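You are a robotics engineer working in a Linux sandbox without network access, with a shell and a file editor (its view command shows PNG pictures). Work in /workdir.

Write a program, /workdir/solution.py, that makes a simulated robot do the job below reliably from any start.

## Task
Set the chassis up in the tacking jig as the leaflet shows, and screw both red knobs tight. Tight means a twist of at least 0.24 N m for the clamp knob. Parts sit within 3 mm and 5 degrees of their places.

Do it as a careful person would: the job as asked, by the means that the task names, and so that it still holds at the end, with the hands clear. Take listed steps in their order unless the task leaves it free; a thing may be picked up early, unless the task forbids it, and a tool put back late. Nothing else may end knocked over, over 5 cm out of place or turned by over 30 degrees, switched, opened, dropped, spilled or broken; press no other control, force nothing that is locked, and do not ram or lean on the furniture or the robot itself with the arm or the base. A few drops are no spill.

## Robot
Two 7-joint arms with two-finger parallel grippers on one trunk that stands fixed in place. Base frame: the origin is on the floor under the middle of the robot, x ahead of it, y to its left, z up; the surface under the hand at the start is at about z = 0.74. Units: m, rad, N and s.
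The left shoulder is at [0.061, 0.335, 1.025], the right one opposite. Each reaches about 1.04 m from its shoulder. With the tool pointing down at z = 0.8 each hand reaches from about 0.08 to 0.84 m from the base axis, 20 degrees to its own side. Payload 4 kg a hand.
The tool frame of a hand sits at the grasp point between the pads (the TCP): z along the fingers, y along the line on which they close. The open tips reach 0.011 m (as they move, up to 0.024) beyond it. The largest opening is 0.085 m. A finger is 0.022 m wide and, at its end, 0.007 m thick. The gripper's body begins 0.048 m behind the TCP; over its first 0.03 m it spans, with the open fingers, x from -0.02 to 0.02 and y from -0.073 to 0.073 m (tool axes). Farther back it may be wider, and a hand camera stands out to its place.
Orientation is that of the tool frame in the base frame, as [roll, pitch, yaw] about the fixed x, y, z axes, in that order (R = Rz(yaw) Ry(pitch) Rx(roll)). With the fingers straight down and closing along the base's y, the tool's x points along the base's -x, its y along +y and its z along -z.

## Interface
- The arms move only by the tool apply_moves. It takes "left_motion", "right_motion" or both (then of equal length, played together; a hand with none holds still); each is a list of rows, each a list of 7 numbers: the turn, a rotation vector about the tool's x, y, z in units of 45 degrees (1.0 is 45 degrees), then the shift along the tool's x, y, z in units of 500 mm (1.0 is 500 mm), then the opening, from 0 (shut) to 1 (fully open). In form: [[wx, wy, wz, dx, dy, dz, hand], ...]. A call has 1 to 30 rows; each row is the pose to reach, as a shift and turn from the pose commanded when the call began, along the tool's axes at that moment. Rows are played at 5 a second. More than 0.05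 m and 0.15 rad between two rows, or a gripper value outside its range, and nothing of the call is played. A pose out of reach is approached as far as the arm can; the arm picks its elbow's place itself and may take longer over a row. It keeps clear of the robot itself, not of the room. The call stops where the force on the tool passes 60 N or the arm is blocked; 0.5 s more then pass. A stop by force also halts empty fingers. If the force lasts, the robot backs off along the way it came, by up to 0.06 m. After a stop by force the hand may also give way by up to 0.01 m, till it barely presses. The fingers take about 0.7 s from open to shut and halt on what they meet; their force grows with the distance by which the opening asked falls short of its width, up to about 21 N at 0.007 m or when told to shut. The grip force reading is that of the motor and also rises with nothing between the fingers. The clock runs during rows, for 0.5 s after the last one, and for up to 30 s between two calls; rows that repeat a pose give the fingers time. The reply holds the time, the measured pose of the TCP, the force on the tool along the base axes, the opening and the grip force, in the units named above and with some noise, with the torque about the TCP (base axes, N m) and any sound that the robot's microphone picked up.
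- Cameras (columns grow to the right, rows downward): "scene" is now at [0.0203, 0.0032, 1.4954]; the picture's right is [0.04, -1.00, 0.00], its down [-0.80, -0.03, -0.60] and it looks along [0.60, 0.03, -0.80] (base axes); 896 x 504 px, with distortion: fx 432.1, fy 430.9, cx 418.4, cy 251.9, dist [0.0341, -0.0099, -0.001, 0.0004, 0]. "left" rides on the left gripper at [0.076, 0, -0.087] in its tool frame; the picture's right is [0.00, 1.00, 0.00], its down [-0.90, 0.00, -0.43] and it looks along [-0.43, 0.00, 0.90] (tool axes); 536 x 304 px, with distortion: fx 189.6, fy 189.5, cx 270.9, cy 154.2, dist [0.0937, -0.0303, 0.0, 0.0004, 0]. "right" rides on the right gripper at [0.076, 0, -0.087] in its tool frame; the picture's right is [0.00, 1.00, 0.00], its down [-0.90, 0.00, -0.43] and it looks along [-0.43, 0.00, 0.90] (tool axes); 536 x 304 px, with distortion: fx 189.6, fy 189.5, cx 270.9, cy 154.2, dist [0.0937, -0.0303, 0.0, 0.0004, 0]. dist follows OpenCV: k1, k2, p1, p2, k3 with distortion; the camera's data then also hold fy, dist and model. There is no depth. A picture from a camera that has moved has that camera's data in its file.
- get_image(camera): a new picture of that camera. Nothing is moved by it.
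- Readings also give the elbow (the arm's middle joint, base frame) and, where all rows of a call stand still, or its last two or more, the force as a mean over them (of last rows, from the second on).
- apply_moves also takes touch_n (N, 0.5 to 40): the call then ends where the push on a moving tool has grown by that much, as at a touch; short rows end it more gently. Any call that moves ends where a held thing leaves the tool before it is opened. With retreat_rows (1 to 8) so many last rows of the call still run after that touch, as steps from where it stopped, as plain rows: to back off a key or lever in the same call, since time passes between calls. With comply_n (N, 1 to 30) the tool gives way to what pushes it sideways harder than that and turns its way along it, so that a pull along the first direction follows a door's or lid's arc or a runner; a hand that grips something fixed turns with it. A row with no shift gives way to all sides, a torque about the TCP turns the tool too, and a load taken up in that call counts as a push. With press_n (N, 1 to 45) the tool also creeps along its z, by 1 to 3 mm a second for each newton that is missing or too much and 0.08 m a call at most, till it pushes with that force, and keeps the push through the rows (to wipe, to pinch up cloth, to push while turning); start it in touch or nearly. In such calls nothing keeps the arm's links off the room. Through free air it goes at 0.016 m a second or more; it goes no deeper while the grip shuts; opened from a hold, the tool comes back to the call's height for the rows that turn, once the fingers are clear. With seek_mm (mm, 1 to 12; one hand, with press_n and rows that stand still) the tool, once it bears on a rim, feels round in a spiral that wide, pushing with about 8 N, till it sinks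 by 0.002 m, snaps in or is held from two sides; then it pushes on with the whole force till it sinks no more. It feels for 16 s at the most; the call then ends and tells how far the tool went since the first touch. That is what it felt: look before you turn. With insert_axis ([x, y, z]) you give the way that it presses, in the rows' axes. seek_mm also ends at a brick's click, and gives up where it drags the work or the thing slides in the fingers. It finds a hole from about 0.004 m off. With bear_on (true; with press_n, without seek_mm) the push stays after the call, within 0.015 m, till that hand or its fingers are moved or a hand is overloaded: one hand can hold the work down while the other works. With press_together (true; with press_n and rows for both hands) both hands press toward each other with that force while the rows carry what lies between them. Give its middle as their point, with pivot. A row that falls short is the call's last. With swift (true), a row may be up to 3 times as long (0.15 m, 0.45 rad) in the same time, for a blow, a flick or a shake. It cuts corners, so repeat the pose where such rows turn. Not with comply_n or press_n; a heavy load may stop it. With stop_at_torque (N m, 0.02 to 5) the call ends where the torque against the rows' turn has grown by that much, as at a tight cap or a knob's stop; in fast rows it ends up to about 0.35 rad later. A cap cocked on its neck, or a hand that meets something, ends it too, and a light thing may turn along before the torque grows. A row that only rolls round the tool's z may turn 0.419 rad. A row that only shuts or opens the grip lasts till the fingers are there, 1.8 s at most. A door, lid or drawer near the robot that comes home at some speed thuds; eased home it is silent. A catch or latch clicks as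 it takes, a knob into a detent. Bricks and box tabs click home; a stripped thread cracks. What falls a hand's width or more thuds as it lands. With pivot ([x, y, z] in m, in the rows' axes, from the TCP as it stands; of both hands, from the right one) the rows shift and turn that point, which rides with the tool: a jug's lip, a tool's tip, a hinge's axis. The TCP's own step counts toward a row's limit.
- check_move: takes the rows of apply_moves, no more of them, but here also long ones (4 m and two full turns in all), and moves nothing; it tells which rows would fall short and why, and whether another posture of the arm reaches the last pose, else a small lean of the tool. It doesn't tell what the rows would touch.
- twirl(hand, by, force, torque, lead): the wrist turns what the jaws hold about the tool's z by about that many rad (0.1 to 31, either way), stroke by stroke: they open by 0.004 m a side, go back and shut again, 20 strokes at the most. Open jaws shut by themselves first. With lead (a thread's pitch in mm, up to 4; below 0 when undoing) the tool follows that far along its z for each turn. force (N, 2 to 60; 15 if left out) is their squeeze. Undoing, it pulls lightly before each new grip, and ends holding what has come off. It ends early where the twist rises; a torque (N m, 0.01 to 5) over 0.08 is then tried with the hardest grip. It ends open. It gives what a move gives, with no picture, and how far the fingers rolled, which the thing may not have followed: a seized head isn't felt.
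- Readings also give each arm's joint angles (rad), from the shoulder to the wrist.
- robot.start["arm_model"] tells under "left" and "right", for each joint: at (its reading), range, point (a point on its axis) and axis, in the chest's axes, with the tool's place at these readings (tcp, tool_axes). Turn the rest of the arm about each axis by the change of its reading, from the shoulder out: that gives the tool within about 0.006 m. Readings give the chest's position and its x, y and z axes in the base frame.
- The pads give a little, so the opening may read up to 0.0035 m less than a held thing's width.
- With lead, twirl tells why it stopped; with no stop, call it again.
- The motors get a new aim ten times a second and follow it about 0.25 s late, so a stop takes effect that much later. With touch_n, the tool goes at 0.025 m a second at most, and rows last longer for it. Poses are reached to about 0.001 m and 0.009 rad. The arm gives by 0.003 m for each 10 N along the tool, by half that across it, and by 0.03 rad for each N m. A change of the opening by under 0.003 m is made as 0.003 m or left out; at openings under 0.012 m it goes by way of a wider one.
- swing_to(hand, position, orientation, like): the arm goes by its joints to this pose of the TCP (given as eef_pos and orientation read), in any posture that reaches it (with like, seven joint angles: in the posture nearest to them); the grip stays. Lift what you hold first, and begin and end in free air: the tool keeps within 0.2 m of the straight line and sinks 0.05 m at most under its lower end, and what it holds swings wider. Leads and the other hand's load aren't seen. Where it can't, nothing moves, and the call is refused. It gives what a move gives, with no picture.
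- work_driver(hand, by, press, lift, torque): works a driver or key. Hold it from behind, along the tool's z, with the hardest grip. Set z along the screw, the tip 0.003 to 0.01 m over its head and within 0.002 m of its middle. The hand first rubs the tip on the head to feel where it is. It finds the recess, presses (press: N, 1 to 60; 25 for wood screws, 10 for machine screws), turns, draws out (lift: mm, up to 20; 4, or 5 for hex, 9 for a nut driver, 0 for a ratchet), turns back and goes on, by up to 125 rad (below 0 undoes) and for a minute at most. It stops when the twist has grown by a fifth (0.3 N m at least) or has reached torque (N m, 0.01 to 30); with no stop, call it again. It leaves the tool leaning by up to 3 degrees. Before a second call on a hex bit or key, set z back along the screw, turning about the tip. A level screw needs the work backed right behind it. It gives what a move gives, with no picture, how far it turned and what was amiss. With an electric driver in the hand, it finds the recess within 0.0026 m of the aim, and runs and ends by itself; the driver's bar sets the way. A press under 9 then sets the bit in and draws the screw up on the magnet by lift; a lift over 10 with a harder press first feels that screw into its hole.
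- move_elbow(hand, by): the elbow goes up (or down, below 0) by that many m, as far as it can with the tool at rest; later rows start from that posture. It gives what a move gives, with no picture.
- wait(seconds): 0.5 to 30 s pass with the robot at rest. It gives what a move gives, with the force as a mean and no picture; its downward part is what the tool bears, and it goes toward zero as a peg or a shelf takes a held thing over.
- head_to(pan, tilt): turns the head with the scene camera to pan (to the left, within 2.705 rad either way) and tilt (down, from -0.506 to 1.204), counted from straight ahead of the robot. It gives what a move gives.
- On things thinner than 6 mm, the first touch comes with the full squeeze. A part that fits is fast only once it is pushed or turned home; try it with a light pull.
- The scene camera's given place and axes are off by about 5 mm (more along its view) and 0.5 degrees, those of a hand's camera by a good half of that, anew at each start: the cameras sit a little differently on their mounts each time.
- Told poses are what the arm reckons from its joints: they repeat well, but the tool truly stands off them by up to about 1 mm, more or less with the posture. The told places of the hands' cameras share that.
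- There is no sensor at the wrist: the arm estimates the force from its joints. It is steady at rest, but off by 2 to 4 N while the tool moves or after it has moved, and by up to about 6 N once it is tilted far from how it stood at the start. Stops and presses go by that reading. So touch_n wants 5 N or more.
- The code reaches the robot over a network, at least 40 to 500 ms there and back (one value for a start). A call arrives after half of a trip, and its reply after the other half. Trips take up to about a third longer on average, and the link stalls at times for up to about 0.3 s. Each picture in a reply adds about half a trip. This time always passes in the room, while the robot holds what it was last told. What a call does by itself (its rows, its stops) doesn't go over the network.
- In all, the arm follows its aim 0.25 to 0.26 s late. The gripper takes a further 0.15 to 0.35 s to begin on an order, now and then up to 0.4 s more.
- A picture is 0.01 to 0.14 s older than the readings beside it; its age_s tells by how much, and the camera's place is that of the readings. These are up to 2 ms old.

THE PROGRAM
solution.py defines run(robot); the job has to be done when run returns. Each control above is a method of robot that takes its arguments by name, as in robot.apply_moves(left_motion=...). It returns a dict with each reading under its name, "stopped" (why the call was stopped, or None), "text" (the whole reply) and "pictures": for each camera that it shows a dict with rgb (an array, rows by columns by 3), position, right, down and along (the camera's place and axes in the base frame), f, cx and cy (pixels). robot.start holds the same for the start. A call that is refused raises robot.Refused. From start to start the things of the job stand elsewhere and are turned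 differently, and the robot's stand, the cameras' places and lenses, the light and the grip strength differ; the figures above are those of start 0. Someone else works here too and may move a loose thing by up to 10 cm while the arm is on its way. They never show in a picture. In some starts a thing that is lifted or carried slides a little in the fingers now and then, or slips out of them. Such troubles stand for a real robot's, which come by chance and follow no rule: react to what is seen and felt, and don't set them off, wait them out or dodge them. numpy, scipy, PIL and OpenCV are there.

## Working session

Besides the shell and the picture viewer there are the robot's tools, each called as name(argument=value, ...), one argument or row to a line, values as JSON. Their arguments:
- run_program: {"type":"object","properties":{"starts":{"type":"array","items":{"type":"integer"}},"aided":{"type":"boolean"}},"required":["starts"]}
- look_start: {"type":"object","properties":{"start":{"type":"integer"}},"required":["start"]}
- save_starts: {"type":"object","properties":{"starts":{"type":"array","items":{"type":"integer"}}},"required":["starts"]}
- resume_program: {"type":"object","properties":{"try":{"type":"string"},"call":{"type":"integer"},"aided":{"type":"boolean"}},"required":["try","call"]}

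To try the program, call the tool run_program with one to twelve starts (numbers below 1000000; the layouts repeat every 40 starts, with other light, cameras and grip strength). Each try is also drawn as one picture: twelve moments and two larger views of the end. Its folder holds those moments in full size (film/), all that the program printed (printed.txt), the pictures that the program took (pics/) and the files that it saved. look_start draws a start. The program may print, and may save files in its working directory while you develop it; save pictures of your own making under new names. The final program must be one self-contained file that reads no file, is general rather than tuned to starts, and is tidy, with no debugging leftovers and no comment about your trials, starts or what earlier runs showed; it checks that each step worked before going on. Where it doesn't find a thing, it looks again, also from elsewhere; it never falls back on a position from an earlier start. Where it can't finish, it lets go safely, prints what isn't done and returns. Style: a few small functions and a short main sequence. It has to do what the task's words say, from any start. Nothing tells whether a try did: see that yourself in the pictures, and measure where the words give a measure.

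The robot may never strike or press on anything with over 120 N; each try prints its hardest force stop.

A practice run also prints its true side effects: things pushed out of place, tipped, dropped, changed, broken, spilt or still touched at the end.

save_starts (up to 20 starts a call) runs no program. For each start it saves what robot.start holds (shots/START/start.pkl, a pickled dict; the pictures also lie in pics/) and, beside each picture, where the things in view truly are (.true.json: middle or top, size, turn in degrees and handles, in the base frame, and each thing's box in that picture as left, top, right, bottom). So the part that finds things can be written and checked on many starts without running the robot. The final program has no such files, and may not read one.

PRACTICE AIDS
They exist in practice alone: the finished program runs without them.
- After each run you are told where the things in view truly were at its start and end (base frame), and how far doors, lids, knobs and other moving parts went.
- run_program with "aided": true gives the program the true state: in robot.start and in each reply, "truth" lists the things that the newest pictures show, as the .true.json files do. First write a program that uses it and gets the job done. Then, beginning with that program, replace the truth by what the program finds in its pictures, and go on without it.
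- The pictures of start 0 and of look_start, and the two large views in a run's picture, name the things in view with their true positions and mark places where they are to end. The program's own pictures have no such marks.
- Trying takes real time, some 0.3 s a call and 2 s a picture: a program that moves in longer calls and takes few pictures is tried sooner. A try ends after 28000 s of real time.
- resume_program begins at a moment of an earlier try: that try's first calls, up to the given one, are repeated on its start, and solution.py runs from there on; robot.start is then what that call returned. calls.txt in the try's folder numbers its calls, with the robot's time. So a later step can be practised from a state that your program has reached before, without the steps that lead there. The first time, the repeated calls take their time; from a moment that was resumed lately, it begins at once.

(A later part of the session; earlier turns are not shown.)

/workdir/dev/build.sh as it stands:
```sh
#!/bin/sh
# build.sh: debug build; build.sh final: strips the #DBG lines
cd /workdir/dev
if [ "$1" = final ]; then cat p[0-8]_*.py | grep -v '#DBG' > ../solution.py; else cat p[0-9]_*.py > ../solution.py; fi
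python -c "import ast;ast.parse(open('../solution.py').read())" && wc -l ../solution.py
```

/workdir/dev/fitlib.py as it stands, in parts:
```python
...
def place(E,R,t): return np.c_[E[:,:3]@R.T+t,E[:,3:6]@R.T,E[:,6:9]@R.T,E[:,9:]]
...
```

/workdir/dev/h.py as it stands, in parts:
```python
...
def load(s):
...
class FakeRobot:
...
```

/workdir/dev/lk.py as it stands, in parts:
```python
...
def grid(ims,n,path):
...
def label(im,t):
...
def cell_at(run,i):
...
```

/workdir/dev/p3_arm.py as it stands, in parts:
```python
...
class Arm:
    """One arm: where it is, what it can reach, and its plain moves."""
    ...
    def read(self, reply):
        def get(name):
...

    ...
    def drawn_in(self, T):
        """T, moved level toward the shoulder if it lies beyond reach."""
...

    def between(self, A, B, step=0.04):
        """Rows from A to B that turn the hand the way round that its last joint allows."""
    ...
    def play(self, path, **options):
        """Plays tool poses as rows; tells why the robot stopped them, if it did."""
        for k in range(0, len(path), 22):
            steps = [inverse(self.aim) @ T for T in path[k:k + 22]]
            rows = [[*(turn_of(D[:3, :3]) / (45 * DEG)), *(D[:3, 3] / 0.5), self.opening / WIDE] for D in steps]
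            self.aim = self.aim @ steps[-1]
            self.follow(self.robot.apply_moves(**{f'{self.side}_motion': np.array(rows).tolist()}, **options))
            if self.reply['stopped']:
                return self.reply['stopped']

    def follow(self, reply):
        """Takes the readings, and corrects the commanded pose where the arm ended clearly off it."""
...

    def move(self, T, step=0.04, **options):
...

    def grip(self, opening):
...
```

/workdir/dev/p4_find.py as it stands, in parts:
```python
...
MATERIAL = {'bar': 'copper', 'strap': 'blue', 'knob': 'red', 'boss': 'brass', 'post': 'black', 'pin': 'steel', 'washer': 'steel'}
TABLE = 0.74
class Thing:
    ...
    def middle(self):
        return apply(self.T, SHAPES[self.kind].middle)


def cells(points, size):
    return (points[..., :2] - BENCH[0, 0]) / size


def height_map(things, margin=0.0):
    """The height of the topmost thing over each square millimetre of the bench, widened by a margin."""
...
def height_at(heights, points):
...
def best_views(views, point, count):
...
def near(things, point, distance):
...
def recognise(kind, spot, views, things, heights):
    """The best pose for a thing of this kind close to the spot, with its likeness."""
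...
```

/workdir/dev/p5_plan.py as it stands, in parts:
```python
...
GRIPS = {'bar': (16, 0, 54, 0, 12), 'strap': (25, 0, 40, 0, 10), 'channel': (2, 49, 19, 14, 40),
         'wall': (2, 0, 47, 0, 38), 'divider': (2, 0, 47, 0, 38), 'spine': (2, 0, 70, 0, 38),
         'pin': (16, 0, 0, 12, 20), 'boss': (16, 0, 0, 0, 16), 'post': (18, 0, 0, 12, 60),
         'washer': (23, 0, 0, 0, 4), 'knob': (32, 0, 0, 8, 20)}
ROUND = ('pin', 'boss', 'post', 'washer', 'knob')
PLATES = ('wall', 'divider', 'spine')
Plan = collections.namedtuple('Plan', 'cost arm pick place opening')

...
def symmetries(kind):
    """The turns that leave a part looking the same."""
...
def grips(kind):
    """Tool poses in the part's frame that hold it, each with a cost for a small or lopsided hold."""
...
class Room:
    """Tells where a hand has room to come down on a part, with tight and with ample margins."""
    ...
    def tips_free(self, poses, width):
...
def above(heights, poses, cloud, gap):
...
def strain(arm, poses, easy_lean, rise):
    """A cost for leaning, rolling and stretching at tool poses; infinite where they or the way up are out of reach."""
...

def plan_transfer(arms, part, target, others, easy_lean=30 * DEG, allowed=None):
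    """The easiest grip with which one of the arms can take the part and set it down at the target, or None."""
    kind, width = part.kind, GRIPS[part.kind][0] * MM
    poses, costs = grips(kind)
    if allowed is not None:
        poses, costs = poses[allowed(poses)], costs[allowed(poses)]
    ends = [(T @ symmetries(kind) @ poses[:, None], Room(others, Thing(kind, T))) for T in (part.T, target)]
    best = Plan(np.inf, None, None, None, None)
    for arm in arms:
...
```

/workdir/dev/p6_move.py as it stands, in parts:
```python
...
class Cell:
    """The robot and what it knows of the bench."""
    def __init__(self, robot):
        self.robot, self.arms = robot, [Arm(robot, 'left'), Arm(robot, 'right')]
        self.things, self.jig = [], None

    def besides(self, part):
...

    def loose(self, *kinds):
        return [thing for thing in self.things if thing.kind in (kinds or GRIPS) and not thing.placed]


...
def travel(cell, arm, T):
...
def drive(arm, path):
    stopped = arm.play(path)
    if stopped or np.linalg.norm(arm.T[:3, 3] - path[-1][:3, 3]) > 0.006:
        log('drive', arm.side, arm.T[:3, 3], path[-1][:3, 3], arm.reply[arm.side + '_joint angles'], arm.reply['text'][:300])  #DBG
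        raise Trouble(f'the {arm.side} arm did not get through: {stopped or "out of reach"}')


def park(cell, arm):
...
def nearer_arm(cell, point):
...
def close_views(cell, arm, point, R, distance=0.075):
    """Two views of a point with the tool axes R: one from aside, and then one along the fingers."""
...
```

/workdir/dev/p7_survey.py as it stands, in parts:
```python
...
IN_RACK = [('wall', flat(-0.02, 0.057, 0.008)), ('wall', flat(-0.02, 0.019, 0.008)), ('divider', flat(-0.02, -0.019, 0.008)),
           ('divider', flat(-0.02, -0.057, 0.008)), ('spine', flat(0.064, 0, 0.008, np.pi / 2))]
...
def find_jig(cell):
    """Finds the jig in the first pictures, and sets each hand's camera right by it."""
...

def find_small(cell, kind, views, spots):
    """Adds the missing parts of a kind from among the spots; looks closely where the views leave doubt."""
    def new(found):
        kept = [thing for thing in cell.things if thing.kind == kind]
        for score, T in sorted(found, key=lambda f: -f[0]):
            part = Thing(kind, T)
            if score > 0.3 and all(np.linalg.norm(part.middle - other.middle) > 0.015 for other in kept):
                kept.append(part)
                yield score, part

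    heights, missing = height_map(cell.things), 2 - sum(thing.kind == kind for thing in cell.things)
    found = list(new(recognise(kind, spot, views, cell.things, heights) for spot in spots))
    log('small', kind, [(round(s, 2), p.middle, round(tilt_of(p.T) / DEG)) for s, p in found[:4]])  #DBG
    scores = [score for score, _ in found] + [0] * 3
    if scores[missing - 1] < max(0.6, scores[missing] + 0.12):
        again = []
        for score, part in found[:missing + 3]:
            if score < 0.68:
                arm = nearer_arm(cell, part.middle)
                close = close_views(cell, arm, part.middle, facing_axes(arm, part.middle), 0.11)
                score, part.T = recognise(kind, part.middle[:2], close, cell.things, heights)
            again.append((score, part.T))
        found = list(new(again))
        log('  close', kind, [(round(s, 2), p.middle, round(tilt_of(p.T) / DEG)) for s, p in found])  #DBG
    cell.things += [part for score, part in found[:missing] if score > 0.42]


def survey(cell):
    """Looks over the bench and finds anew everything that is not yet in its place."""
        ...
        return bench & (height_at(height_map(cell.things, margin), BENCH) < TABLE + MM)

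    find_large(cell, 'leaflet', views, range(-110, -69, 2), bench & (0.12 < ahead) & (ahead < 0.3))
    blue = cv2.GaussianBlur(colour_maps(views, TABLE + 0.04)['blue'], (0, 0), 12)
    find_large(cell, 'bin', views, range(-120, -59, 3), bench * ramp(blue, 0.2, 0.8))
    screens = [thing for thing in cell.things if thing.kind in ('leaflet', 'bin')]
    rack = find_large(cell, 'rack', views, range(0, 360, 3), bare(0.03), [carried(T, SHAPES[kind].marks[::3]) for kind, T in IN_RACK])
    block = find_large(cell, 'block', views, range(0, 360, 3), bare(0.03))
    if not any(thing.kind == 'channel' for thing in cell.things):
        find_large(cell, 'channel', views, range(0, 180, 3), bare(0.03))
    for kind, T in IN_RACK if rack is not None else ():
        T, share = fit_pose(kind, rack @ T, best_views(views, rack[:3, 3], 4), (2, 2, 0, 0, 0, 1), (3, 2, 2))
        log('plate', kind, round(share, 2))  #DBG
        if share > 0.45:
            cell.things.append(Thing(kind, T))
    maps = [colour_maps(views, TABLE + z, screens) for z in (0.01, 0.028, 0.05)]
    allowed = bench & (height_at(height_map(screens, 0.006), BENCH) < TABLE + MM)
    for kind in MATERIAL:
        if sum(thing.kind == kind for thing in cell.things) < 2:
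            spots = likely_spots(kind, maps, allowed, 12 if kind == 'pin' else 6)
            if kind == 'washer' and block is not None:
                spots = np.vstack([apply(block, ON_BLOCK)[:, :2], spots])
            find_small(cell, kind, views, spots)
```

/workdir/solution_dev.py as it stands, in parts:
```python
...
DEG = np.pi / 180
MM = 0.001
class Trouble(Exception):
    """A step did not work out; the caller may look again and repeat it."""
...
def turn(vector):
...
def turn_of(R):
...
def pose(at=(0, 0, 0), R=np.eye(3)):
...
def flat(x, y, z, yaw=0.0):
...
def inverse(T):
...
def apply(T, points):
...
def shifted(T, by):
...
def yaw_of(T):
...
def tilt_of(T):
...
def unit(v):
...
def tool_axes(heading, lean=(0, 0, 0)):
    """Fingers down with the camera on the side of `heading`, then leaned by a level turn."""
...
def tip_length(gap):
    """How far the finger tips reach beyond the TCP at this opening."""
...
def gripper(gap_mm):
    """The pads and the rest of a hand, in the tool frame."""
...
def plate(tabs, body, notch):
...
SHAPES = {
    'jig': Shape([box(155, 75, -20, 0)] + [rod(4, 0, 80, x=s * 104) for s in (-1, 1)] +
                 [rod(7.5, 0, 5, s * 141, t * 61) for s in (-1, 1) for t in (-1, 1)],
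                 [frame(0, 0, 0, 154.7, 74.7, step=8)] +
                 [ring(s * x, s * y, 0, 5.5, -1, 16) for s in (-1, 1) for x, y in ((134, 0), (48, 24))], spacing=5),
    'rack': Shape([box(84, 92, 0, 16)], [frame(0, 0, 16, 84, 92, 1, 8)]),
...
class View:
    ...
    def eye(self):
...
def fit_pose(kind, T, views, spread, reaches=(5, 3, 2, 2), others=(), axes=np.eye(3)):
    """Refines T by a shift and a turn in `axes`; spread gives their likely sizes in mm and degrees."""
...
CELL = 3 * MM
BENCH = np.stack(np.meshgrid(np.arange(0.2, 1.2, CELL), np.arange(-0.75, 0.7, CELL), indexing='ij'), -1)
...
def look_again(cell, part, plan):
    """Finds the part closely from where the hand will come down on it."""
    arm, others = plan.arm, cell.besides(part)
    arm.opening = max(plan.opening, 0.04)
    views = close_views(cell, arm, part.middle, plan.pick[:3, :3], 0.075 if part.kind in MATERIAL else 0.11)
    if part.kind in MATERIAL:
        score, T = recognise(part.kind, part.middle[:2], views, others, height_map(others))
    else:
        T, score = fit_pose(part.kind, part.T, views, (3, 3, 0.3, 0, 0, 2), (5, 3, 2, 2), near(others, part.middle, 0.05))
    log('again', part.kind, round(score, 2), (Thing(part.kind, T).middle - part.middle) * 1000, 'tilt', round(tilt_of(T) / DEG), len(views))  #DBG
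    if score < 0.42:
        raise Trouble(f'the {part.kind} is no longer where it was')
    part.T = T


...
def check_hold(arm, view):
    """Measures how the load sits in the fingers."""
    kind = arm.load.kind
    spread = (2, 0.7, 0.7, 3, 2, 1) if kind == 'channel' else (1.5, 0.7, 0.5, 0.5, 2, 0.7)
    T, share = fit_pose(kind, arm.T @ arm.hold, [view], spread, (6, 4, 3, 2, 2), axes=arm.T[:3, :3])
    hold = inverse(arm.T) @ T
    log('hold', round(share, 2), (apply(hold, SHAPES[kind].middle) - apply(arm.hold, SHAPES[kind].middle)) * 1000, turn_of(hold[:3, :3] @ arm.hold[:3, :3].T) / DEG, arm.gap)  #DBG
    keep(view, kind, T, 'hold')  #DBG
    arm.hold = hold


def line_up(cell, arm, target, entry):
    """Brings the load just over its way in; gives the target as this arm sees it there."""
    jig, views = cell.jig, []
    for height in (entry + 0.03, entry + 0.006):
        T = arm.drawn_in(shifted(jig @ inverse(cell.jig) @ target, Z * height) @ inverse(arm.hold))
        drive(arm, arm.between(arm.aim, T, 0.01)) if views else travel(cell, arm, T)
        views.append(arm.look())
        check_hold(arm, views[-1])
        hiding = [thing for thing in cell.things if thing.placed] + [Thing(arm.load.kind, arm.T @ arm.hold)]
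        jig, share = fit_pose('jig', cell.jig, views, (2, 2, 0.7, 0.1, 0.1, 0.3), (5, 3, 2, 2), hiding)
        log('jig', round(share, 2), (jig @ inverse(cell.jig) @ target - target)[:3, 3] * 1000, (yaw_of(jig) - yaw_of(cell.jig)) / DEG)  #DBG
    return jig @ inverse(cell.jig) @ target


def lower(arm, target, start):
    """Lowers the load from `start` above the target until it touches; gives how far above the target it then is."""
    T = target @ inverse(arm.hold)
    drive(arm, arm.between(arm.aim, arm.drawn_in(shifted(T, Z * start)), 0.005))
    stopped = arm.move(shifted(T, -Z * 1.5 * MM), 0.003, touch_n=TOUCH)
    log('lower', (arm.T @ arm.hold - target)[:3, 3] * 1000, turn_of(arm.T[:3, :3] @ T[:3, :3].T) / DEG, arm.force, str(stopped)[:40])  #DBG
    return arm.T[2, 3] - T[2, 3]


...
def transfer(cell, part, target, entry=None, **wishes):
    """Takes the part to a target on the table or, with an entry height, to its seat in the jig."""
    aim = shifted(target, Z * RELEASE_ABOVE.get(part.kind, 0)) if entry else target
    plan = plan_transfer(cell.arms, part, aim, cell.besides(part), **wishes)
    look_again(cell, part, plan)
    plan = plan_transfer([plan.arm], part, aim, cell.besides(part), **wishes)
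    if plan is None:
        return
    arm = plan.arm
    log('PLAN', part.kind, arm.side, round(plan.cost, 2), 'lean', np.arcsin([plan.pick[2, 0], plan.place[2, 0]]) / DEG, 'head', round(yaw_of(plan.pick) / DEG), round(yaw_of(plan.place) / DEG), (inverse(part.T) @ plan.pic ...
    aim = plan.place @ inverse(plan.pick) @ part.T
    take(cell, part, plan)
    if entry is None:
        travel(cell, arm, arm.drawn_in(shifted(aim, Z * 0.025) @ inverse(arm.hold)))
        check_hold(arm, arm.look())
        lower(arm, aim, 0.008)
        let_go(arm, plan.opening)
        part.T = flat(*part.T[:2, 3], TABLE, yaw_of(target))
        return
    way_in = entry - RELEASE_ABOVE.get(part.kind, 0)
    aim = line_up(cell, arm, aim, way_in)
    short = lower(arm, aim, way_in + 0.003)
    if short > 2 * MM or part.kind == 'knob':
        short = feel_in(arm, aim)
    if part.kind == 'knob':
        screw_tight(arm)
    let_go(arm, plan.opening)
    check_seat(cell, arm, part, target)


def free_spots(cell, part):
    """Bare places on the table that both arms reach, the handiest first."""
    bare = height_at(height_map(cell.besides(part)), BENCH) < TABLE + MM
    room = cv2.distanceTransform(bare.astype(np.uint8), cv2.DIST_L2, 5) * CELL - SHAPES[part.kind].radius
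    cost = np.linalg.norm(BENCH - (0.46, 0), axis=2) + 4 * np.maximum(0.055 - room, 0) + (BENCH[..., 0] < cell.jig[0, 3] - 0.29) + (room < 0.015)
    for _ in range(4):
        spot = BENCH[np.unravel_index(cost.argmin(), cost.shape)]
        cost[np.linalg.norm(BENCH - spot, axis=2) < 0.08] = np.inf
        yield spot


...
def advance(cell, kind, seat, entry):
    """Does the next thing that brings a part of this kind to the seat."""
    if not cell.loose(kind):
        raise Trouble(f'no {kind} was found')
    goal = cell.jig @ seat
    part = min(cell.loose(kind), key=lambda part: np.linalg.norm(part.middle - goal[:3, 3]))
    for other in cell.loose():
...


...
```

```bash
cd /workdir/dev; python - <<'E'
def sub(f,a,b):
    s=open(f).read(); assert s.count(a)==1,(f,a,s.count(a)); open(f,'w').write(s.replace(a,b))
s=open('p5_plan.py').read()
i=s.index('def plan_transfer')
s=s[:i]+'''def swings(part):
    """The pose of a part, then poses into which closing fingers swing it; each with the width to span and a cost."""
    width, _, _, foot, top = np.array(GRIPS[part.kind]) * MM
    yield part.T, width, 0
    if part.kind == 'spine':
        for roll in (2, -2, 4, -4, 6, -6):
            yield part.T @ pose(R=turn(roll * DEG * X)), width + 0.004, (roll / 5) ** 2
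    elif part.kind in ('bar', 'strap') or (part.kind in ROUND and abs(part.T[2, 2]) < 0.5):
        pivot = apply(part.T, Z * (foot + top) / 2)
        for yaw in np.array([15, -15, 30, -30, 45, -45]) * DEG:
            yield flat(*pivot, yaw) @ pose(-pivot) @ part.T, (width + 0.026 * abs(np.sin(yaw))) / np.cos(yaw), 2 + 4 * yaw ** 2


def reach_costs(arm, tools, room, width, easy_lean, rise):
    free, costs = tools[..., 2, 2] < -0.48, np.full(tools.shape[:2], np.inf)
    free[free] = room.tips_free(tools[free], width)
    costs[free] = strain(arm, tools[free], easy_lean, rise)
    return costs


def cheapest_grip(costs, ends, width, opening, limit):
    """The grip under the cost limit that leaves the hand room at both ends, as (cost, pick, place), or None."""
    bound, best = costs + sum(strains.min(1) for _, _, strains in ends), None
    for k in np.argsort(bound)[:600]:
        if bound[k] >= limit - 0.02:
            break
        total, chosen = costs[k], []
        for tools, room, strains in ends:
            usable = np.isfinite(strains[k])
            options = strains[k][usable] + room.cost(tools[k][usable], width, opening)
            total += options.min()
            chosen.append(tools[k][usable][options.argmin()])
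            if total >= limit:
                break
        else:
            limit, best = total, (total, *chosen)
    return best


def plan_transfer(arms, part, target, others, easy_lean=30 * DEG):
    """The easiest way for one of the arms to take the part and set it down at the target, or None."""
    kind, width, floor = part.kind, GRIPS[part.kind][0] * MM, height_map(others)
    poses, costs = grips(kind)
    if kind == 'knob' and target[2, 3] > TABLE + 0.05:
        costs = np.where((poses[:, 2, 2] < -np.cos(5 * DEG)) & (abs(poses[:, 0, 3]) < 2 * MM), costs, np.inf)
    places, at_target = target @ symmetries(kind) @ poses[:, None], Room(others, Thing(kind, target))
    to_place = {arm: reach_costs(arm, places, at_target, width, easy_lean, 0.045) for arm in arms}
    best, at_part = Plan(np.inf, None, None, None, None, None), Room(others, part)
    for start, span, extra in swings(part):
        if extra >= 2:
            off_middle = abs(poses[:, 0, 3] + tip_length(width) * poses[:, 0, 2]) > 0.009
            costs = np.where(off_middle & (kind not in ROUND), np.inf, costs)
        if extra >= best.cost or (extra >= 2 and not above(floor, start, SHAPES[kind].cloud, -3 * MM)):
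            continue
        picks = start @ symmetries(kind) @ poses[:, None]
        for arm in arms:
            ends = [(picks, at_part, reach_costs(arm, picks, at_part, width, 45 * DEG, 0.025)), (places, at_target, to_place[arm])]
            for opening, tight in ((max(span + 0.011, 0.014), 0), (max(span + 0.006, 0.012), 0.5)):
                found = cheapest_grip(costs + extra + tight, ends, width, opening, best.cost)
                if found:
                    best = Plan(*found, arm, start, opening)
    return best if best.arm else None
'''
s=s.replace("'cost arm pick place opening'","'cost pick place arm start opening'")
open('p5_plan.py','w').write(s)

sub('p3_arm.py',"""            if self.reply['stopped']:
                return""","""            if self.load and self.gap < MM:
                kind, self.load = self.load.kind, None
                raise Trouble(f'the {kind} slipped out of the fingers')
            if self.reply['stopped']:
                return""")
sub('p7_survey.py',"""    for kind, T in IN_RACK if rack is not None else ():
        T, share = fit_pose(kind, rack @ T, best_views(views, rack[:3, 3], 4), (2, 2, 0, 0, 0, 1), (3, 2, 2))
        log('plate', kind, round(share, 2))  #DBG
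        if share > 0.45:
            cell.things.append(Thing(kind, T))
""","""    if rack is not None:
        find_plates(cell, rack, best_views(views, rack[:3, 3], 4))
""")
sub('p7_survey.py',"""def find_small(cell""","""def find_plates(cell, rack, views):
    for kind in PLATES:
        slots = [rack @ T for name, T in IN_RACK if name == kind]
        fits = sorted((fit_pose(kind, T, views, (2, 2, 0, 0, 0, 1), (3, 2, 2)) for T in slots), key=lambda f: -f[1])
        log('plate', kind, [round(float(f[1]), 2) for f in fits])  #DBG
        cell.things += [Thing(kind, T) for T, share in fits[:len(slots) - cell.count(kind)] if share > 0.35]


def find_small(cell""")
sub('p7_survey.py',"2 - sum(thing.kind == kind for thing in cell.things)","2 - cell.count(kind)")
sub('p7_survey.py',"if not any(thing.kind == 'channel' for thing in cell.things):","if not cell.count('channel'):")
sub('p7_survey.py',"if sum(thing.kind == kind for thing in cell.things) < 2:","if cell.count(kind) < 2:")
sub('p7_survey.py',"[(round(s, 2), p.middle, round(tilt_of(p.T) / DEG)) for s, p in found[:4]]","*[f'{s:.2f} {p.middle} {tilt_of(p.T) / DEG:.0f};' for s, p in found[:3]]")
sub('p7_survey.py',"[(round(s, 2), p.middle, round(tilt_of(p.T) / DEG)) for s, p in found]","*[f'{s:.2f} {p.middle} {tilt_of(p.T) / DEG:.0f};' for s, p in found]")
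sub('p6_move.py',"""    def loose(self""","""    def count(self, kind):
        return sum(thing.kind == kind for thing in self.things)

    def loose(self""")
sub('p6_move.py',"arm.reply['text'][:300])","stopped, arm.reply['text'][-400:])")
sub('p4_find.py',"""        return apply(self.T, SHAPES[self.kind].middle)
""","""        return apply(self.T, SHAPES[self.kind].middle)

    @property
    def cloud(self):
        return apply(self.T, SHAPES[self.kind].cloud)
""")
E
cat > p8_work.py <<'E'


# ---------------------------------------------------------------- handling parts

def seats(right, ahead, height, yaw=0):
    return [flat(s * right * MM, s * ahead * MM, height * MM, (yaw + 90 - 90 * s) * DEG) for s in ((-1, 1) if right else (1,))]


# The leaflet's steps: the part, its seats on the jig, and how far above its seat it first meets the others.
STEPS = [('bar', seats(72, 0, -4, 90), 0.004), ('pin', seats(48, 24, -12), 0.012), ('channel', seats(0, 0, 8), 0.024),
         ('boss', seats(48, 24, 10), 0.022), ('wall', seats(72, 0, 10, 90), 0.038), ('divider', seats(24, 0, 10, 90), 0.038),
         ('spine', seats(0, 0, 10), 0.038), ('post', seats(134, 0, -12), 0.012), ('strap', seats(105, 0, 48), 0.032),
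         ('washer', seats(104, 0, 58), 0.022), ('knob', seats(104, 0, 62), 0.018)]
RELEASE_ABOVE = {'washer': 0.003, 'knob': 0.018}
TOUCH = 7


def look_again(cell, part, plan):
    """Finds the part closely from where the hand will come down on it."""
    arm, others = plan.arm, cell.besides(part)
    arm.opening = max(plan.opening, 0.04)
    views = close_views(cell, arm, part.middle, plan.pick[:3, :3], 0.075 if part.kind in MATERIAL else 0.11)
    if part.kind in MATERIAL:
        score, T = recognise(part.kind, part.middle[:2], views, others, height_map(others))
    else:
        T, score = fit_pose(part.kind, part.T, views, (3, 3, 0.3, 0, 0, 2), (5, 3, 2, 2), near(others, part.middle, 0.05))
    log('again', part.kind, round(score, 2), (Thing(part.kind, T).middle - part.middle) * 1000, 'tilt', round(tilt_of(T) / DEG), len(views), true(Thing(part.kind, T)))  #DBG
    keep(views[-1], part.kind, T, 'again')  #DBG
    if score < 0.42:
        raise Trouble(f'the {part.kind} is no longer where it was')
    part.T = T


def rise(arm, by, step=0.01):
    drive(arm, arm.between(arm.aim, shifted(arm.aim, Z * by), step))


def take(cell, part, plan):
    """Comes down on the part and closes the fingers on it."""
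    arm, width = plan.arm, GRIPS[part.kind][0] * MM
    arm.opening = plan.opening
    depth = part.cloud[:, 2].max() - apply(plan.pick, gripper(round(arm.opening / MM))[0].cloud)[:, 2].min()
    travel(cell, arm, arm.drawn_in(shifted(plan.pick, Z * (depth + 0.008))))
    stopped = arm.move(plan.pick, 0.005, touch_n=TOUCH)
    log('down', (arm.T[:3, 3] - plan.pick[:3, 3]) * 1000, stopped)  #DBG
    if arm.T[2, 3] < plan.pick[2, 3] + 0.002:
        arm.grip(0)
    log('gap', arm.gap, arm.force)  #DBG
    if not max(width - 0.004, 0.001) < arm.gap < width + 0.0025:
        let_go(arm, plan.opening)
        raise Trouble(f'the fingers did not get hold of the {part.kind}')
    hold = inverse(arm.T) @ plan.start
    arm.load, arm.hold = part, shifted(hold, Y * ((inverse(plan.pick) @ plan.start)[1, 3] - hold[1, 3]))


def let_go(arm, opening):
    arm.load = None
    arm.grip(opening)
    rise(arm, 0.03)


def check_hold(arm, view):
    """Measures how the load sits in the fingers."""
    kind, T, axes = arm.load.kind, arm.T @ arm.hold, arm.T[:3, :3]
    firm, share = fit_pose(kind, T, [view], (1, 1, 0.7, 2, 1, 1) if kind == 'channel' else (0.3, 1, 0, 0, 0, 0.5), (4, 3, 2, 2), axes=axes)
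    slid, better = fit_pose(kind, T, [view], (3, 1, 3, 0.5, 4, 0.7), (8, 6, 4, 3, 2, 2), axes=axes)
    log('hold', round(share, 2), delta(kind, firm, T, axes), '|', round(better, 2), delta(kind, slid, T, axes), arm.gap, true(Thing(kind, firm)))  #DBG
    arm.hold = inverse(arm.T) @ (slid if better > share + 0.2 else firm)
    keep(view, kind, arm.T @ arm.hold, 'hold')  #DBG


def line_up(cell, arm, target, entry):
    """Brings the load just over its way in; gives the target as this arm sees it there."""
    jig, views = cell.jig, []
    for height in (entry + 0.03, entry + 0.006):
        T = arm.drawn_in(shifted(jig @ inverse(cell.jig) @ target, Z * height) @ inverse(arm.hold))
        drive(arm, arm.between(arm.aim, T, 0.01)) if views else travel(cell, arm, T)
        views.append(arm.look())
        check_hold(arm, views[-1])
        hiding = [thing for thing in cell.things if thing.placed] + [Thing(arm.load.kind, arm.T @ arm.hold)]
        jig, share = fit_pose('jig', cell.jig, views, (2, 2, 0.7, 0.1, 0.1, 0.3), (5, 3, 2, 2), hiding)
        log('jig', round(share, 2), (jig @ inverse(cell.jig) @ target - target)[:3, 3] * 1000, (yaw_of(jig) - yaw_of(cell.jig)) / DEG)  #DBG
    return jig @ inverse(cell.jig) @ target


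def lower(arm, target, start):
    """Lowers the load from `start` above the target until it touches; gives how far above the target it then is."""
    T = target @ inverse(arm.hold)
    drive(arm, arm.between(arm.aim, arm.drawn_in(shifted(T, Z * start)), 0.005))
    stopped = arm.move(shifted(T, -Z * 2.5 * MM), 0.003, touch_n=TOUCH)
    log('lower', (arm.T @ arm.hold - target)[:3, 3] * 1000, turn_of(arm.T[:3, :3] @ T[:3, :3].T) / DEG, arm.force, bool(stopped))  #DBG
    return arm.T[2, 3] - T[2, 3]


def feel_in(arm, target):
    arm.play([arm.aim] * 3, press_n=10, seek_mm=3, insert_axis=(-arm.aim[2, :3]).tolist())
    log('seek', (arm.T @ arm.hold - target)[:3, 3] * 1000, arm.force, arm.reply['stopped'], said(arm))  #DBG
    return (arm.T @ arm.hold - target)[2, 3]


def insert(cell, arm, target, entry):
    """Brings the load to its seat and lowers it home, feeling for the way in where it sticks."""
    kind = arm.load.kind
    for _ in range(3):
        aim = line_up(cell, arm, target, entry)
        # A bar goes in with its held end first and is then drawn against that end of the pocket.
        draw = aim[:3, 0] * np.sign(inverse(arm.hold)[0, 3]) * (kind == 'bar')
        aim = shifted(aim, -1.5 * MM * draw)
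        short = lower(arm, aim, entry + 0.003)
        if short > 2 * MM or kind == 'knob':
            short = feel_in(arm, aim)
        if short < 2 * MM:
            if kind == 'bar':
                arm.move(shifted(arm.aim, 4.5 * MM * draw + 1.5 * MM * Z * (short < -1.5 * MM)), 0.001, touch_n=10)
                log('draw', (arm.T @ arm.hold - aim)[:3, 3] * 1000, arm.force, bool(arm.reply['stopped']))  #DBG
            return
        rise(arm, entry + 0.01 - short, 0.005)
    raise Trouble(f'the {kind} did not go into its seat')


def set_down(cell, arm, target):
    travel(cell, arm, arm.drawn_in(shifted(target, Z * 0.025) @ inverse(arm.hold)))
    check_hold(arm, arm.look())
    if lower(arm, target, 0.01) > 3 * MM and arm.load.kind in PLATES:
        feel_in(arm, target)
    arm.load.T = target


def screw_tight(arm):
    for _ in range(8):
        arm.follow(arm.robot.twirl(hand=arm.side, by=31, lead=1.25, torque=0.3))
        log('twirl', arm.T[:3, 3] * 1000, arm.roll, arm.gap, arm.reply['stopped'], said(arm))  #DBG
        if arm.reply['stopped']:
            break


def check_seat(cell, arm, part, seat):
    arm.opening = max(arm.opening, 0.04)
    views = close_views(cell, arm, apply(seat, SHAPES[part.kind].middle), arm.aim[:3, :3], 0.09)
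    others = [thing for thing in cell.besides(part) if thing.placed or thing.kind == 'jig']
    T, share = fit_pose(part.kind, seat, views, (2, 2, 2, 3, 3, 3), (4, 3, 2, 2), others)
    log('SEAT', part.kind, round(share, 2), delta(part.kind, T, seat), true(Thing(part.kind, seat)))  #DBG
    keep(views[-1], part.kind, T, 'seat')  #DBG
    part.T, part.placed = seat, True


def transfer(cell, part, plan, target, entry=None):
    """Takes the part to a target on the table or, with an entry height, to its seat in the jig."""
    above_seat = RELEASE_ABOVE.get(part.kind, 0) if entry else 0
    look_again(cell, part, plan)
    plan = plan_transfer([plan.arm], part, shifted(target, Z * above_seat), cell.besides(part), 30 * DEG if entry else 45 * DEG)
    if plan is None:
        return
    arm, aim = plan.arm, plan.place @ inverse(plan.pick) @ plan.start
    log('PLAN', part.kind, arm.side, round(plan.cost, 2), 'lean', np.arcsin([plan.pick[2, 0], plan.place[2, 0]]) / DEG, 'head', round(yaw_of(plan.pick) / DEG), round(yaw_of(plan.place) / DEG), (inverse(plan.start) @ plan.pick)[:3, 3] * 1000, 'swing', round(np.linalg.norm(turn_of(plan.start[:3, :3].T @ part.T[:3, :3])) / DEG), 'from', part.middle, 'to', target[:3, 3], 'seat' if entry else 'stop', arm.reply['time'])  #DBG
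    take(cell, part, plan)
    try:
        rise(arm, 0.02, 0.005)
        insert(cell, arm, aim, entry - above_seat) if entry else set_down(cell, arm, aim)
        if entry and part.kind == 'knob':
            screw_tight(arm)
    except Trouble:
        if arm.load:
            set_down(cell, arm, plan.start)
        raise
    finally:
        let_go(arm, plan.opening)
    if entry:
        check_seat(cell, arm, part, target)


def pull_rack(cell):
    """Draws the rack a little closer, by one of its middle plates, if the spine plate stands far beyond reach."""
    rack, spine = (next((thing for thing in cell.things if thing.kind == kind), None) for kind in ('rack', 'spine'))
    if not rack or not spine or cell.rack_pulled:
        return
    arm, T = nearer_arm(cell, spine.middle), pose(spine.middle + 0.03 * Z, tool_axes(0))
    beyond = (arm.drawn_in(T) - T)[:3, 3]
    by = unit(beyond) * min(np.linalg.norm(beyond) - 0.005, 0.038)
    handle = min(cell.loose(*PLATES), key=lambda plate: np.linalg.norm(plate.middle - rack.middle))
    plan = np.linalg.norm(beyond) > 0.02 and plan_transfer([arm], handle, handle.T, cell.besides(handle))
    if plan:
        look_again(cell, handle, plan)
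        plan = plan_transfer([arm], handle, handle.T, cell.besides(handle))
    if plan:
        take(cell, handle, plan)
        cell.rack_pulled, before = True, arm.T
        arm.move(shifted(arm.aim, by), 0.004, touch_n=20)
        log('pull', by * 1000, (arm.T - before)[:3, 3] * 1000, arm.force)  #DBG
        for thing in [rack] + cell.loose(*PLATES):
            thing.T = shifted(thing.T, (arm.T - before)[:3, 3] * (1, 1, 0))
        let_go(arm, plan.opening)


# ---------------------------------------------------------------- choosing the next move

def free_spots(cell, part):
    """Bare places on the table that both arms reach, the handiest first."""
    bare = height_at(height_map(cell.things), BENCH) < TABLE + MM
    room = cv2.distanceTransform(bare.astype(np.uint8), cv2.DIST_L2, 5) * CELL - SHAPES[part.kind].radius
    cost = np.linalg.norm(BENCH - (0.46, 0), axis=2) + 4 * np.maximum(0.055 - room, 0) + (BENCH[..., 0] < cell.jig[0, 3] - 0.29) + (room < 0.015)
    for _ in range(3):
        spot = BENCH[np.unravel_index(cost.argmin(), cost.shape)]
        cost[np.linalg.norm(BENCH - spot, axis=2) < 0.08] = np.inf
        yield spot


def find_stopover(cell, part, goal=None):
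    """A plan that brings the part to a free place from which it can go on to the goal: (cost from there, plan, place)."""
    others = cell.besides(part)
    yaws = np.arange(0, 360 if part.kind in ('strap', 'pin', 'post') else 180, 45) * DEG
    upright = [flat(0, 0, 0, yaw) for yaw in (yaws[:1] if part.kind in ROUND else yaws)]
    lying = [flat(0, 0, 0, yaw) @ pose(R=part.T[:3, :3]) for yaw in yaws if part.kind in ROUND and abs(part.T[2, 2]) < 0.5]
    for rests in (upright, lying):
        for spot in free_spots(cell, part):
            options = []
            for rest in rests:
                resting = Thing(part.kind, rest)
                stop = shifted(rest, [*(spot - resting.middle[:2]), TABLE - resting.cloud[:, 2].min()])
                first = plan_transfer(cell.arms, part, stop, others, 45 * DEG)
                second = first and plan_transfer(cell.arms, Thing(part.kind, stop), goal, others) if goal is not None else first
                if first and (second or rests is lying):
                    onward = second.cost if second else 9
                    options.append((first.cost + onward, (onward, first, stop)))
            if options:
                return min(options, key=lambda option: option[0])[1]


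def put_aside(cell, parts):
    """Moves the first of these parts that a hand can get at to a free place."""
    for part in parts:
        stopover = find_stopover(cell, part)
        if stopover:
            return transfer(cell, part, *stopover[1:])
    raise Trouble('a part is out of reach or has too little room around it')


def riders(cell, base):
    """The loose parts that lie on this thing."""
    covered = height_map([base], 0.005)
    return [part for part in cell.loose() if height_at(covered, part.middle) > TABLE + MM and
            part.cloud[:, 2].min() > base.cloud[:, 2].min()]


def crowding(cell, part):
    """The loose parts close to this one, first those whose removal gives the hand most room."""
    def hindrance(other):
        plan = plan_transfer(cell.arms, part, part.T, [thing for thing in cell.besides(part) if thing is not other])
        return plan.cost if plan else 99 + np.linalg.norm(other.middle - part.middle)
    movable = cell.loose('bar', 'strap', 'pin', 'boss', 'post', 'knob', 'channel')
    return sorted((other for other in near(movable, part.middle, 0.12) if other is not part), key=hindrance)


def advance(cell, kind, goal, entry):
    """Does the next thing that brings a part of this kind to the goal."""
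    if not cell.loose(kind):
        raise Trouble(f'no {kind} was found')
    on_jig = riders(cell, cell.things[0])
    part = min(cell.loose(kind), key=lambda part: np.linalg.norm(part.middle - goal[:3, 3]))
    in_the_way = [other for other in on_jig + riders(cell, part) if other is not part]
    if in_the_way:
        return put_aside(cell, in_the_way)
    aim = shifted(goal, Z * RELEASE_ABOVE.get(kind, 0))
    plan = plan_transfer(cell.arms, part, aim, cell.besides(part))
    if kind not in PLATES and (plan is None or plan.cost > 1.6):
        stopover = find_stopover(cell, part, aim)
        if stopover and (plan is None or stopover[0] < plan.cost - 1):
            return transfer(cell, part, *stopover[1:])
    if plan is None:
        return put_aside(cell, crowding(cell, part))
    transfer(cell, part, plan, goal, entry)


def open_seats(cell):
    """The seats that are still empty, in the leaflet's order."""
    return [(kind, cell.jig @ seat, entry) for kind, places, entry in STEPS
            for seat in places[sum(thing.placed and thing.kind == kind for thing in cell.things):]]


def assemble(cell):
    for kind, goal, entry in open_seats(cell):
        if kind == 'wall':
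            pull_rack(cell)
        left = len(open_seats(cell))
        for _ in range(8):
            advance(cell, kind, goal, entry)
            if len(open_seats(cell)) < left:
                break
        else:
            raise Trouble(f'the {kind} did not get to its seat')


def run(robot):
    cell = Cell(robot)
    start_log(cell)  #DBG
    for _ in range(3):
        try:
            if cell.jig is None:
                find_jig(cell)
            survey(cell)
            assemble(cell)
            break
        except (Trouble, robot.Refused) as trouble:
            print(f'Looking again: {trouble}')
            log('TROUBLE', trouble)  #DBG
        except Exception:  #DBG
            log('CRASH', traceback.format_exc()); print('CRASH'); break  #DBG
    end_log(cell)  #DBG
    for arm in cell.arms:
        park(cell, arm)
E
python - <<'E'
def sub(f,a,b):
    s=open(f).read(); assert s.count(a)==1,(f,a,s.count(a)); open(f,'w').write(s.replace(a,b))
sub('/workdir/dev/p6_move.py',"self.things, self.jig = [], None","self.things, self.jig, self.rack_pulled = [], None, False")
E
cat > p9_debug.py <<'E'


import pickle, time, os, traceback  #DBG
np.set_printoptions(precision=2, suppress=True, linewidth=200)  #DBG
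KEPT, LOOKS, STATE = [], [], {'truth': None, 'calls': 0}  #DBG
def log(*a):  #DBG
    with open('log.txt', 'a') as f: print(f'[{len(LOOKS)}]', *[round(float(x), 4) if isinstance(x, (float, np.floating)) else x for x in a], file=f)  #DBG
def keep(view, kind, T, tag): KEPT.append((getattr(view, 'index', -1), kind, T.copy(), tag))  #DBG
def delta(kind, T, T0, axes=np.eye(3)): return f'{(Thing(kind, T).middle - Thing(kind, T0).middle) @ axes * 1000}{(turn_of(T[:3, :3] @ T0[:3, :3].T) @ axes / DEG).round(1)}'  #DBG
def said(arm): return ' / '.join(l for l in arm.reply['text'].split('\n') if l and not l.startswith(('left_', 'right_', 'time', 'chest', 'head')))[:400]  #DBG
def true(part):  #DBG
    c = [t for t in STATE['truth'] or [] if part.kind in t['name'] and (part.kind != 'pin' or 'locating' in t['name'])]  #DBG
    if not c: return ''  #DBG
    t = min(c, key=lambda t: np.linalg.norm(t['centre'] - part.middle))  #DBG
    return f"TRUE {((t['centre'] - part.middle) * 1000).round(1)} t{t.get('tilt')}"  #DBG
def start_log(cell):  #DBG
    STATE['t0'] = time.time(); plain = Arm.look; shot = cell.robot.get_image  #DBG
    def get_image(**k):  #DBG
        r = shot(**k); t = r.get('truth'); STATE['truth'] = t['things'] if isinstance(t, dict) else t; return r  #DBG
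    cell.robot.get_image = get_image  #DBG
    def look(arm):  #DBG
        v = plain(arm); v.index = len(LOOKS)  #DBG
        LOOKS.append(dict(rgb=v.rgb.astype(np.uint8), told=v.told, focal=v.focal, centre=v.centre, dist=v.dist, mount=arm.mount, tool=v.tool, gap=v.gap, side=arm.side, hold=arm.hold, load=arm.load and arm.load.kind, truth=STATE['truth'], things=[(t.kind, t.T, t.placed) for t in cell.things], reply={k: x for k, x in arm.reply.items() if k.startswith(arm.side) or k == 'time'}))  #DBG
        return v  #DBG
    Arm.look = look  #DBG
def end_log(cell):  #DBG
    pickle.dump((LOOKS, KEPT, cell.jig), open('looks.pkl', 'wb')); log('END', round(time.time() - STATE['t0']), 'cpu', round(time.process_time()))  #DBG
    print('placed', sum(t.placed for t in cell.things), 'jig', cell.jig is not None and cell.jig[:2, 3] * 1000)  #DBG
E
cat > t5.py <<'E'
from lk import *
# dry run of the choosing logic
def log(*a): pass
def transfer(cell,part,plan,target,entry=None):
    sw=np.linalg.norm(turn_of(plan.start[:3,:3].T@part.T[:3,:3]))/DEG
    if VERB or not entry or plan.cost>2.2 or sw>1: print(f'  {part.kind} {plan.arm.side} cost {plan.cost:.2f} lean {np.arcsin(plan.pick[2,0])/DEG:.0f} {np.arcsin(plan.place[2,0])/DEG:.0f} swing {sw:.0f} from {part.middle} to {target[:3,3]} tilt {tilt_of(target)/DEG:.0f}', 'SEAT' if entry else 'stop',f'{time.time()-STATE["t"]:.1f}s')
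    STATE['t']=time.time(); part.T=target; part.placed=bool(entry)
def pull_rack(cell):
    rack, spine = (next((thing for thing in cell.things if thing.kind == kind), None) for kind in ('rack', 'spine'))
    if cell.rack_pulled: return
    arm, T = nearer_arm(cell, spine.middle), pose(spine.middle + 0.03 * Z, tool_axes(0))
    beyond = (arm.drawn_in(T) - T)[:3, 3]; by = unit(beyond) * min(np.linalg.norm(beyond) - 0.005, 0.038)
    if np.linalg.norm(beyond)>0.02:
        print('  pull',by); cell.rack_pulled=True
        for t in [rack]+cell.loose(*PLATES): t.T=shifted(t.T,by)
import h
h.transfer=transfer; h.pull_rack=pull_rack; h.log=log
VERB=os.environ.get('V')
for a in sys.argv[1:]:
    if 'start' in a: cell,V=cell_at(a,27)
    else:
        cell=Cell(FakeRobot(int(a))); cell.things=[Thing(k,T) for k,T in pickle.load(open(f'/tmp/things{a}.pkl','rb'))]; cell.jig=cell.things[0].T
    print(a,len(cell.things)); STATE['t']=t0=time.time()
    try: assemble(cell)
    except Trouble as e: print('  TROUBLE',e,open_seats(cell)[0][0],[p.middle for p in cell.loose(open_seats(cell)[0][0])])
    print(f'  {time.time()-t0:.0f}s')
E
./build.sh; (python t5.py 012_start2 0 5 7 9 10 15 > /tmp/a.txt 2>&1 &  python t5.py 18 22 24 25 26 38 39 > /tmp/b.txt 2>&1; wait); cat /tmp/a.txt /tmp/b.txt
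```

```text
1361 ../solution.py
012_start2 25
  bar right cost 1.44 lean 22 22 swing 0 from [0.791 0.002 0.746] to [ 0.383 -0.072  0.74 ] tilt 0 stop 1.7s
  knob right cost 0.65 lean 22 22 swing 0 from [ 0.87  -0.315  0.749] to [0.461 0.    0.74 ] tilt 0 stop 0.5s
  12s
0 25
  boss left cost 0.16 lean -0 0 swing 0 from [0.588 0.103 0.768] to [ 0.485 -0.069  0.74 ] tilt 0 stop 0.2s
  boss left cost 0.10 lean -0 0 swing 0 from [0.588 0.035 0.768] to [ 0.392 -0.045  0.74 ] tilt 0 stop 0.2s
  knob right cost 0.38 lean 15 15 swing 0 from [ 0.825 -0.304  0.749] to [0.338 0.015 0.74 ] tilt 0 stop 3.7s
  TROUBLE a part is out of reach or has too little room around it bar [array([ 0.91 , -0.309,  0.745])]
  9s
5 25
  boss right cost 0.25 lean 15 15 swing 0 from [ 0.827 -0.311  0.748] to [0.481 0.029 0.748] tilt 90 stop 5.0s
  bar right cost 4.85 lean 22 22 swing 30 from [ 0.856 -0.299  0.746] to [0.386 0.102 0.74 ] tilt 0 stop 2.1s
  pin right cost 3.03 lean -30 60 swing 0 from [ 0.634 -0.156  0.748] to [0.413 0.06  0.74 ] tilt 0 stop 0.4s
  pin right cost 2.29 lean 38 38 swing 0 from [ 0.916 -0.181  0.762] to [0.413 0.06  0.74 ] tilt 0 stop 0.6s
  boss right cost 0.02 lean -0 -0 swing 0 from [0.485 0.036 0.748] to [0.409 0.053 0.748] tilt 90 stop 2.8s
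  boss right cost 0.02 lean -0 -0 swing 0 from [0.413 0.06  0.748] to [0.481 0.029 0.748] tilt 90 stop 2.8s
  boss right cost 0.02 lean -0 -0 swing 0 from [0.485 0.036 0.748] to [0.409 0.053 0.748] tilt 90 stop 2.8s
  boss right cost 0.02 lean -0 -0 swing 0 from [0.413 0.06  0.748] to [0.481 0.029 0.748] tilt 90 stop 2.8s
  boss right cost 0.02 lean -0 -0 swing 0 from [0.485 0.036 0.748] to [0.409 0.053 0.748] tilt 90 stop 2.9s
  boss right cost 0.02 lean -0 -0 swing 0 from [0.413 0.06  0.748] to [0.481 0.029 0.748] tilt 90 stop 2.9s
  boss right cost 0.02 lean -0 -0 swing 0 from [0.485 0.036 0.748] to [0.409 0.053 0.748] tilt 90 stop 2.8s
  boss right cost 0.02 lean -0 -0 swing 0 from [0.413 0.06  0.748] to [0.481 0.029 0.748] tilt 90 stop 2.8s
  TROUBLE the boss did not get to its seat boss [array([ 0.724, -0.381,  0.747]), array([0.485, 0.036, 0.748])]
  34s
7 25
  bar right cost 1.18 lean 15 15 swing 0 from [ 0.768 -0.055  0.745] to [0.473 0.    0.74 ] tilt 0 stop 1.6s
  pin right cost 0.71 lean 23 22 swing 0 from [ 0.868 -0.306  0.762] to [0.461 0.003 0.74 ] tilt 0 stop 3.7s
  TROUBLE a part is out of reach or has too little room around it bar [array([ 0.944, -0.351,  0.745])]
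  10s
9 25
  boss left cost 0.10 lean -0 0 swing 0 from [0.651 0.147 0.767] to [0.473 0.033 0.74 ] tilt 0 stop 0.2s
  TROUBLE a part is out of reach or has too little room around it bar [array([ 0.426, -0.029,  0.746]), array([ 0.601, -0.259,  0.745])]
  3s
10 25
  boss left cost 0.45 lean -1 7 swing 0 from [0.649 0.071 0.765] to [0.461 0.015 0.74 ] tilt 0 stop 0.2s
  boss right cost 0.11 lean -0 0 swing 0 from [ 0.649 -0.041  0.768] to [0.392 0.006 0.74 ] tilt 0 stop 0.2s
  TROUBLE a part is out of reach or has too little room around it wall [array([0.698, 0.386, 0.767]), array([0.706, 0.349, 0.767])]
  5s
15 25
  TROUBLE a part is out of reach or has too little room around it wall [array([0.638, 0.403, 0.767]), array([0.637, 0.365, 0.767])]
  5s
18 25
  wall right cost 4.34 lean 45 45 swing 0 from [0.706 0.295 0.767] to [0.62  0.023 0.77 ] tilt 0 SEAT 1.2s
  spine left cost 0.58 lean 4 4 swing 2 from [0.792 0.286 0.767] to [ 0.62  -0.049  0.77 ] tilt 0 SEAT 1.6s
  TROUBLE a part is out of reach or has too little room around it strap [array([ 0.955, -0.551,  0.84 ])]
  13s
22 25
  boss left cost 3.48 lean 45 45 swing 0 from [ 0.744 -0.004  0.768] to [0.533 0.    0.74 ] tilt 0 stop 0.9s
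  pull [-0.038 -0.006  0.   ]
  spine left cost 0.73 lean 7 7 swing 2 from [0.789 0.447 0.767] to [0.721 0.099 0.77 ] tilt 0 SEAT 0.3s
  TROUBLE a part is out of reach or has too little room around it knob [array([ 0.777, -0.392,  0.749])]
  8s
24 25
  pull [-0.038  0.     0.   ]
  spine left cost 1.12 lean 4 4 swing 4 from [0.803 0.333 0.767] to [ 0.671 -0.001  0.77 ] tilt 0 SEAT 0.3s
  TROUBLE a part is out of reach or has too little room around it post [array([ 0.971, -0.48 ,  0.749])]
  8s
25 25
  boss left cost 0.10 lean 0 0 swing 0 from [ 0.655 -0.022  0.768] to [ 0.467 -0.066  0.74 ] tilt 0 stop 0.2s
  bar right cost 0.35 lean 0 0 swing 0 from [ 0.569 -0.247  0.746] to [ 0.353 -0.087  0.74 ] tilt 0 stop 1.4s
  boss right cost 0.10 lean -0 0 swing 0 from [ 0.474 -0.333  0.76 ] to [ 0.398 -0.051  0.74 ] tilt 0 stop 0.2s
  pin right cost 1.02 lean 23 22 swing 0 from [ 0.898 -0.188  0.762] to [ 0.419 -0.12   0.74 ] tilt 0 stop 0.5s
  TROUBLE a part is out of reach or has too little room around it wall [array([0.672, 0.444, 0.767]), array([0.67 , 0.406, 0.767])]
  7s
26 25
  boss left cost 0.63 lean 0 4 swing 0 from [0.576 0.022 0.763] to [0.38  0.009 0.74 ] tilt 0 stop 0.2s
  pull [-0.029  0.003  0.   ]
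  TROUBLE a part is out of reach or has too little room around it wall [array([0.705, 0.331, 0.767]), array([0.702, 0.293, 0.767])]
  5s
38 25
  boss right cost 0.56 lean 15 15 swing 0 from [ 0.835 -0.316  0.758] to [0.467 0.006 0.74 ] tilt 0 stop 0.2s
  bar right cost 4.06 lean 22 22 swing 15 from [ 0.851 -0.275  0.745] to [ 0.353 -0.018  0.74 ] tilt 0 stop 1.8s
  wall right cost 6.33 lean 52 52 swing 0 from [0.671 0.379 0.767] to [0.622 0.122 0.77 ] tilt 0 SEAT 0.7s
  post left cost 2.84 lean -28 60 swing 0 from [ 0.199 -0.193  0.752] to [0.461 0.    0.74 ] tilt 0 stop 0.5s
  10s
39 25
  pin right cost 0.68 lean 23 22 swing 0 from [ 0.882 -0.396  0.762] to [0.461 0.    0.74 ] tilt 0 stop 0.5s
  boss right cost 0.13 lean 0 -0 swing 0 from [ 0.707 -0.496  0.748] to [ 0.466 -0.006  0.748] tilt 90 stop 2.7s
  boss right cost 6.07 lean 60 -30 swing 15 from [0.461 0.    0.748] to [ 0.392 -0.015  0.74 ] tilt 0 stop 0.7s
  post right cost 1.13 lean 30 30 swing 0 from [ 0.903 -0.227  0.774] to [0.461 0.    0.74 ] tilt 0 stop 0.5s
  11s
```

```bash
cd /workdir/dev; cat > dbg.py <<'E'
from lk import *
def why(cell,part,target,opening=None):
    others=cell.besides(part); kind=part.kind; width=GRIPS[kind][0]*MM; poses,costs=grips(kind); opening=opening or max(width+.006,.012)
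    for arm in cell.arms:
        ok=[]
        for T in (part.T,target):
            room=Room(others,Thing(kind,T)); tools=T@symmetries(kind)@poses[:,None]
            st=reach_costs(arm,tools,room,width,45*DEG,0.025); f=np.isfinite(st); r=np.zeros_like(f)
            idx=np.argwhere(f); tl=tools[f]
            r[f]=np.concatenate([np.isfinite(room.cost(tl[k:k+200],width,opening)) for k in range(0,len(tl),200)]) if len(tl) else []
            ok.append((f.any(1),r.any(1)))
        both=ok[0][1]&ok[1][1]
        print(arm.side,len(poses),'reach',ok[0][0].sum(),ok[1][0].sum(),'room',ok[0][1].sum(),ok[1][1].sum(),'both',both.sum(), 'rank',(costs<costs[both].min()).sum() if both.any() else None)
def cell_of(a):
    if 'start' in a: return cell_at(a,27)[0]
    cell=Cell(FakeRobot(int(a))); cell.things=[Thing(k,T) for k,T in pickle.load(open(f'/tmp/things{a}.pkl','rb'))]; cell.jig=cell.things[0].T; return cell
def upto(cell,kind):
    for k,goal,e in open_seats(cell):
        if k==kind: return goal
        p=cell.loose(k)[0]; p.T=goal; p.placed=True
def plot(cell,path='/workdir/v/a.png'):
    h=height_map(cell.things); im=cv2.applyColorMap(np.clip((h-TABLE)*2500+40*(h>TABLE+.001),0,255).astype(np.uint8),cv2.COLORMAP_TURBO)[::-1,::-1]
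    return np.ascontiguousarray(im[...,::-1])
E
cat > t7.py <<'E'
from dbg import *
c=cell_of('15'); g=upto(c,'wall'); why(c,c.loose('wall')[0],g)
c=cell_of('0'); b=max(c.loose('bar'),key=lambda p:p.middle[0]); print(b.T)
for T,span,e in swings(b): print(span); why(c,Thing('bar',T),flat(.35,0,.74),span+.006) if 0 else None
ims=[label(cv2.resize(plot(cell_of(a))[100:950,200:1400],None,fx=.6,fy=.6,interpolation=cv2.INTER_AREA),a) for a in ('0','7','9','22')]; grid(ims,2,'/workdir/v/a.png')
E
python t7.py
```

```text
left 9360 reach 4430 5154 room 3822 1052 both 694 rank 968
right 9360 reach 0 7286 room 0 1330 both 0 rank None
[[-0.068 -0.998 -0.     0.91 ]
 [ 0.998 -0.068 -0.    -0.309]
 [ 0.    -0.     1.     0.739]
 [ 0.     0.     0.     1.   ]]
0.016
0.02353109788977052
0.02353109788977052
0.03348631561299829
0.03348631561299829
0.04862741699796951
0.04862741699796951
```

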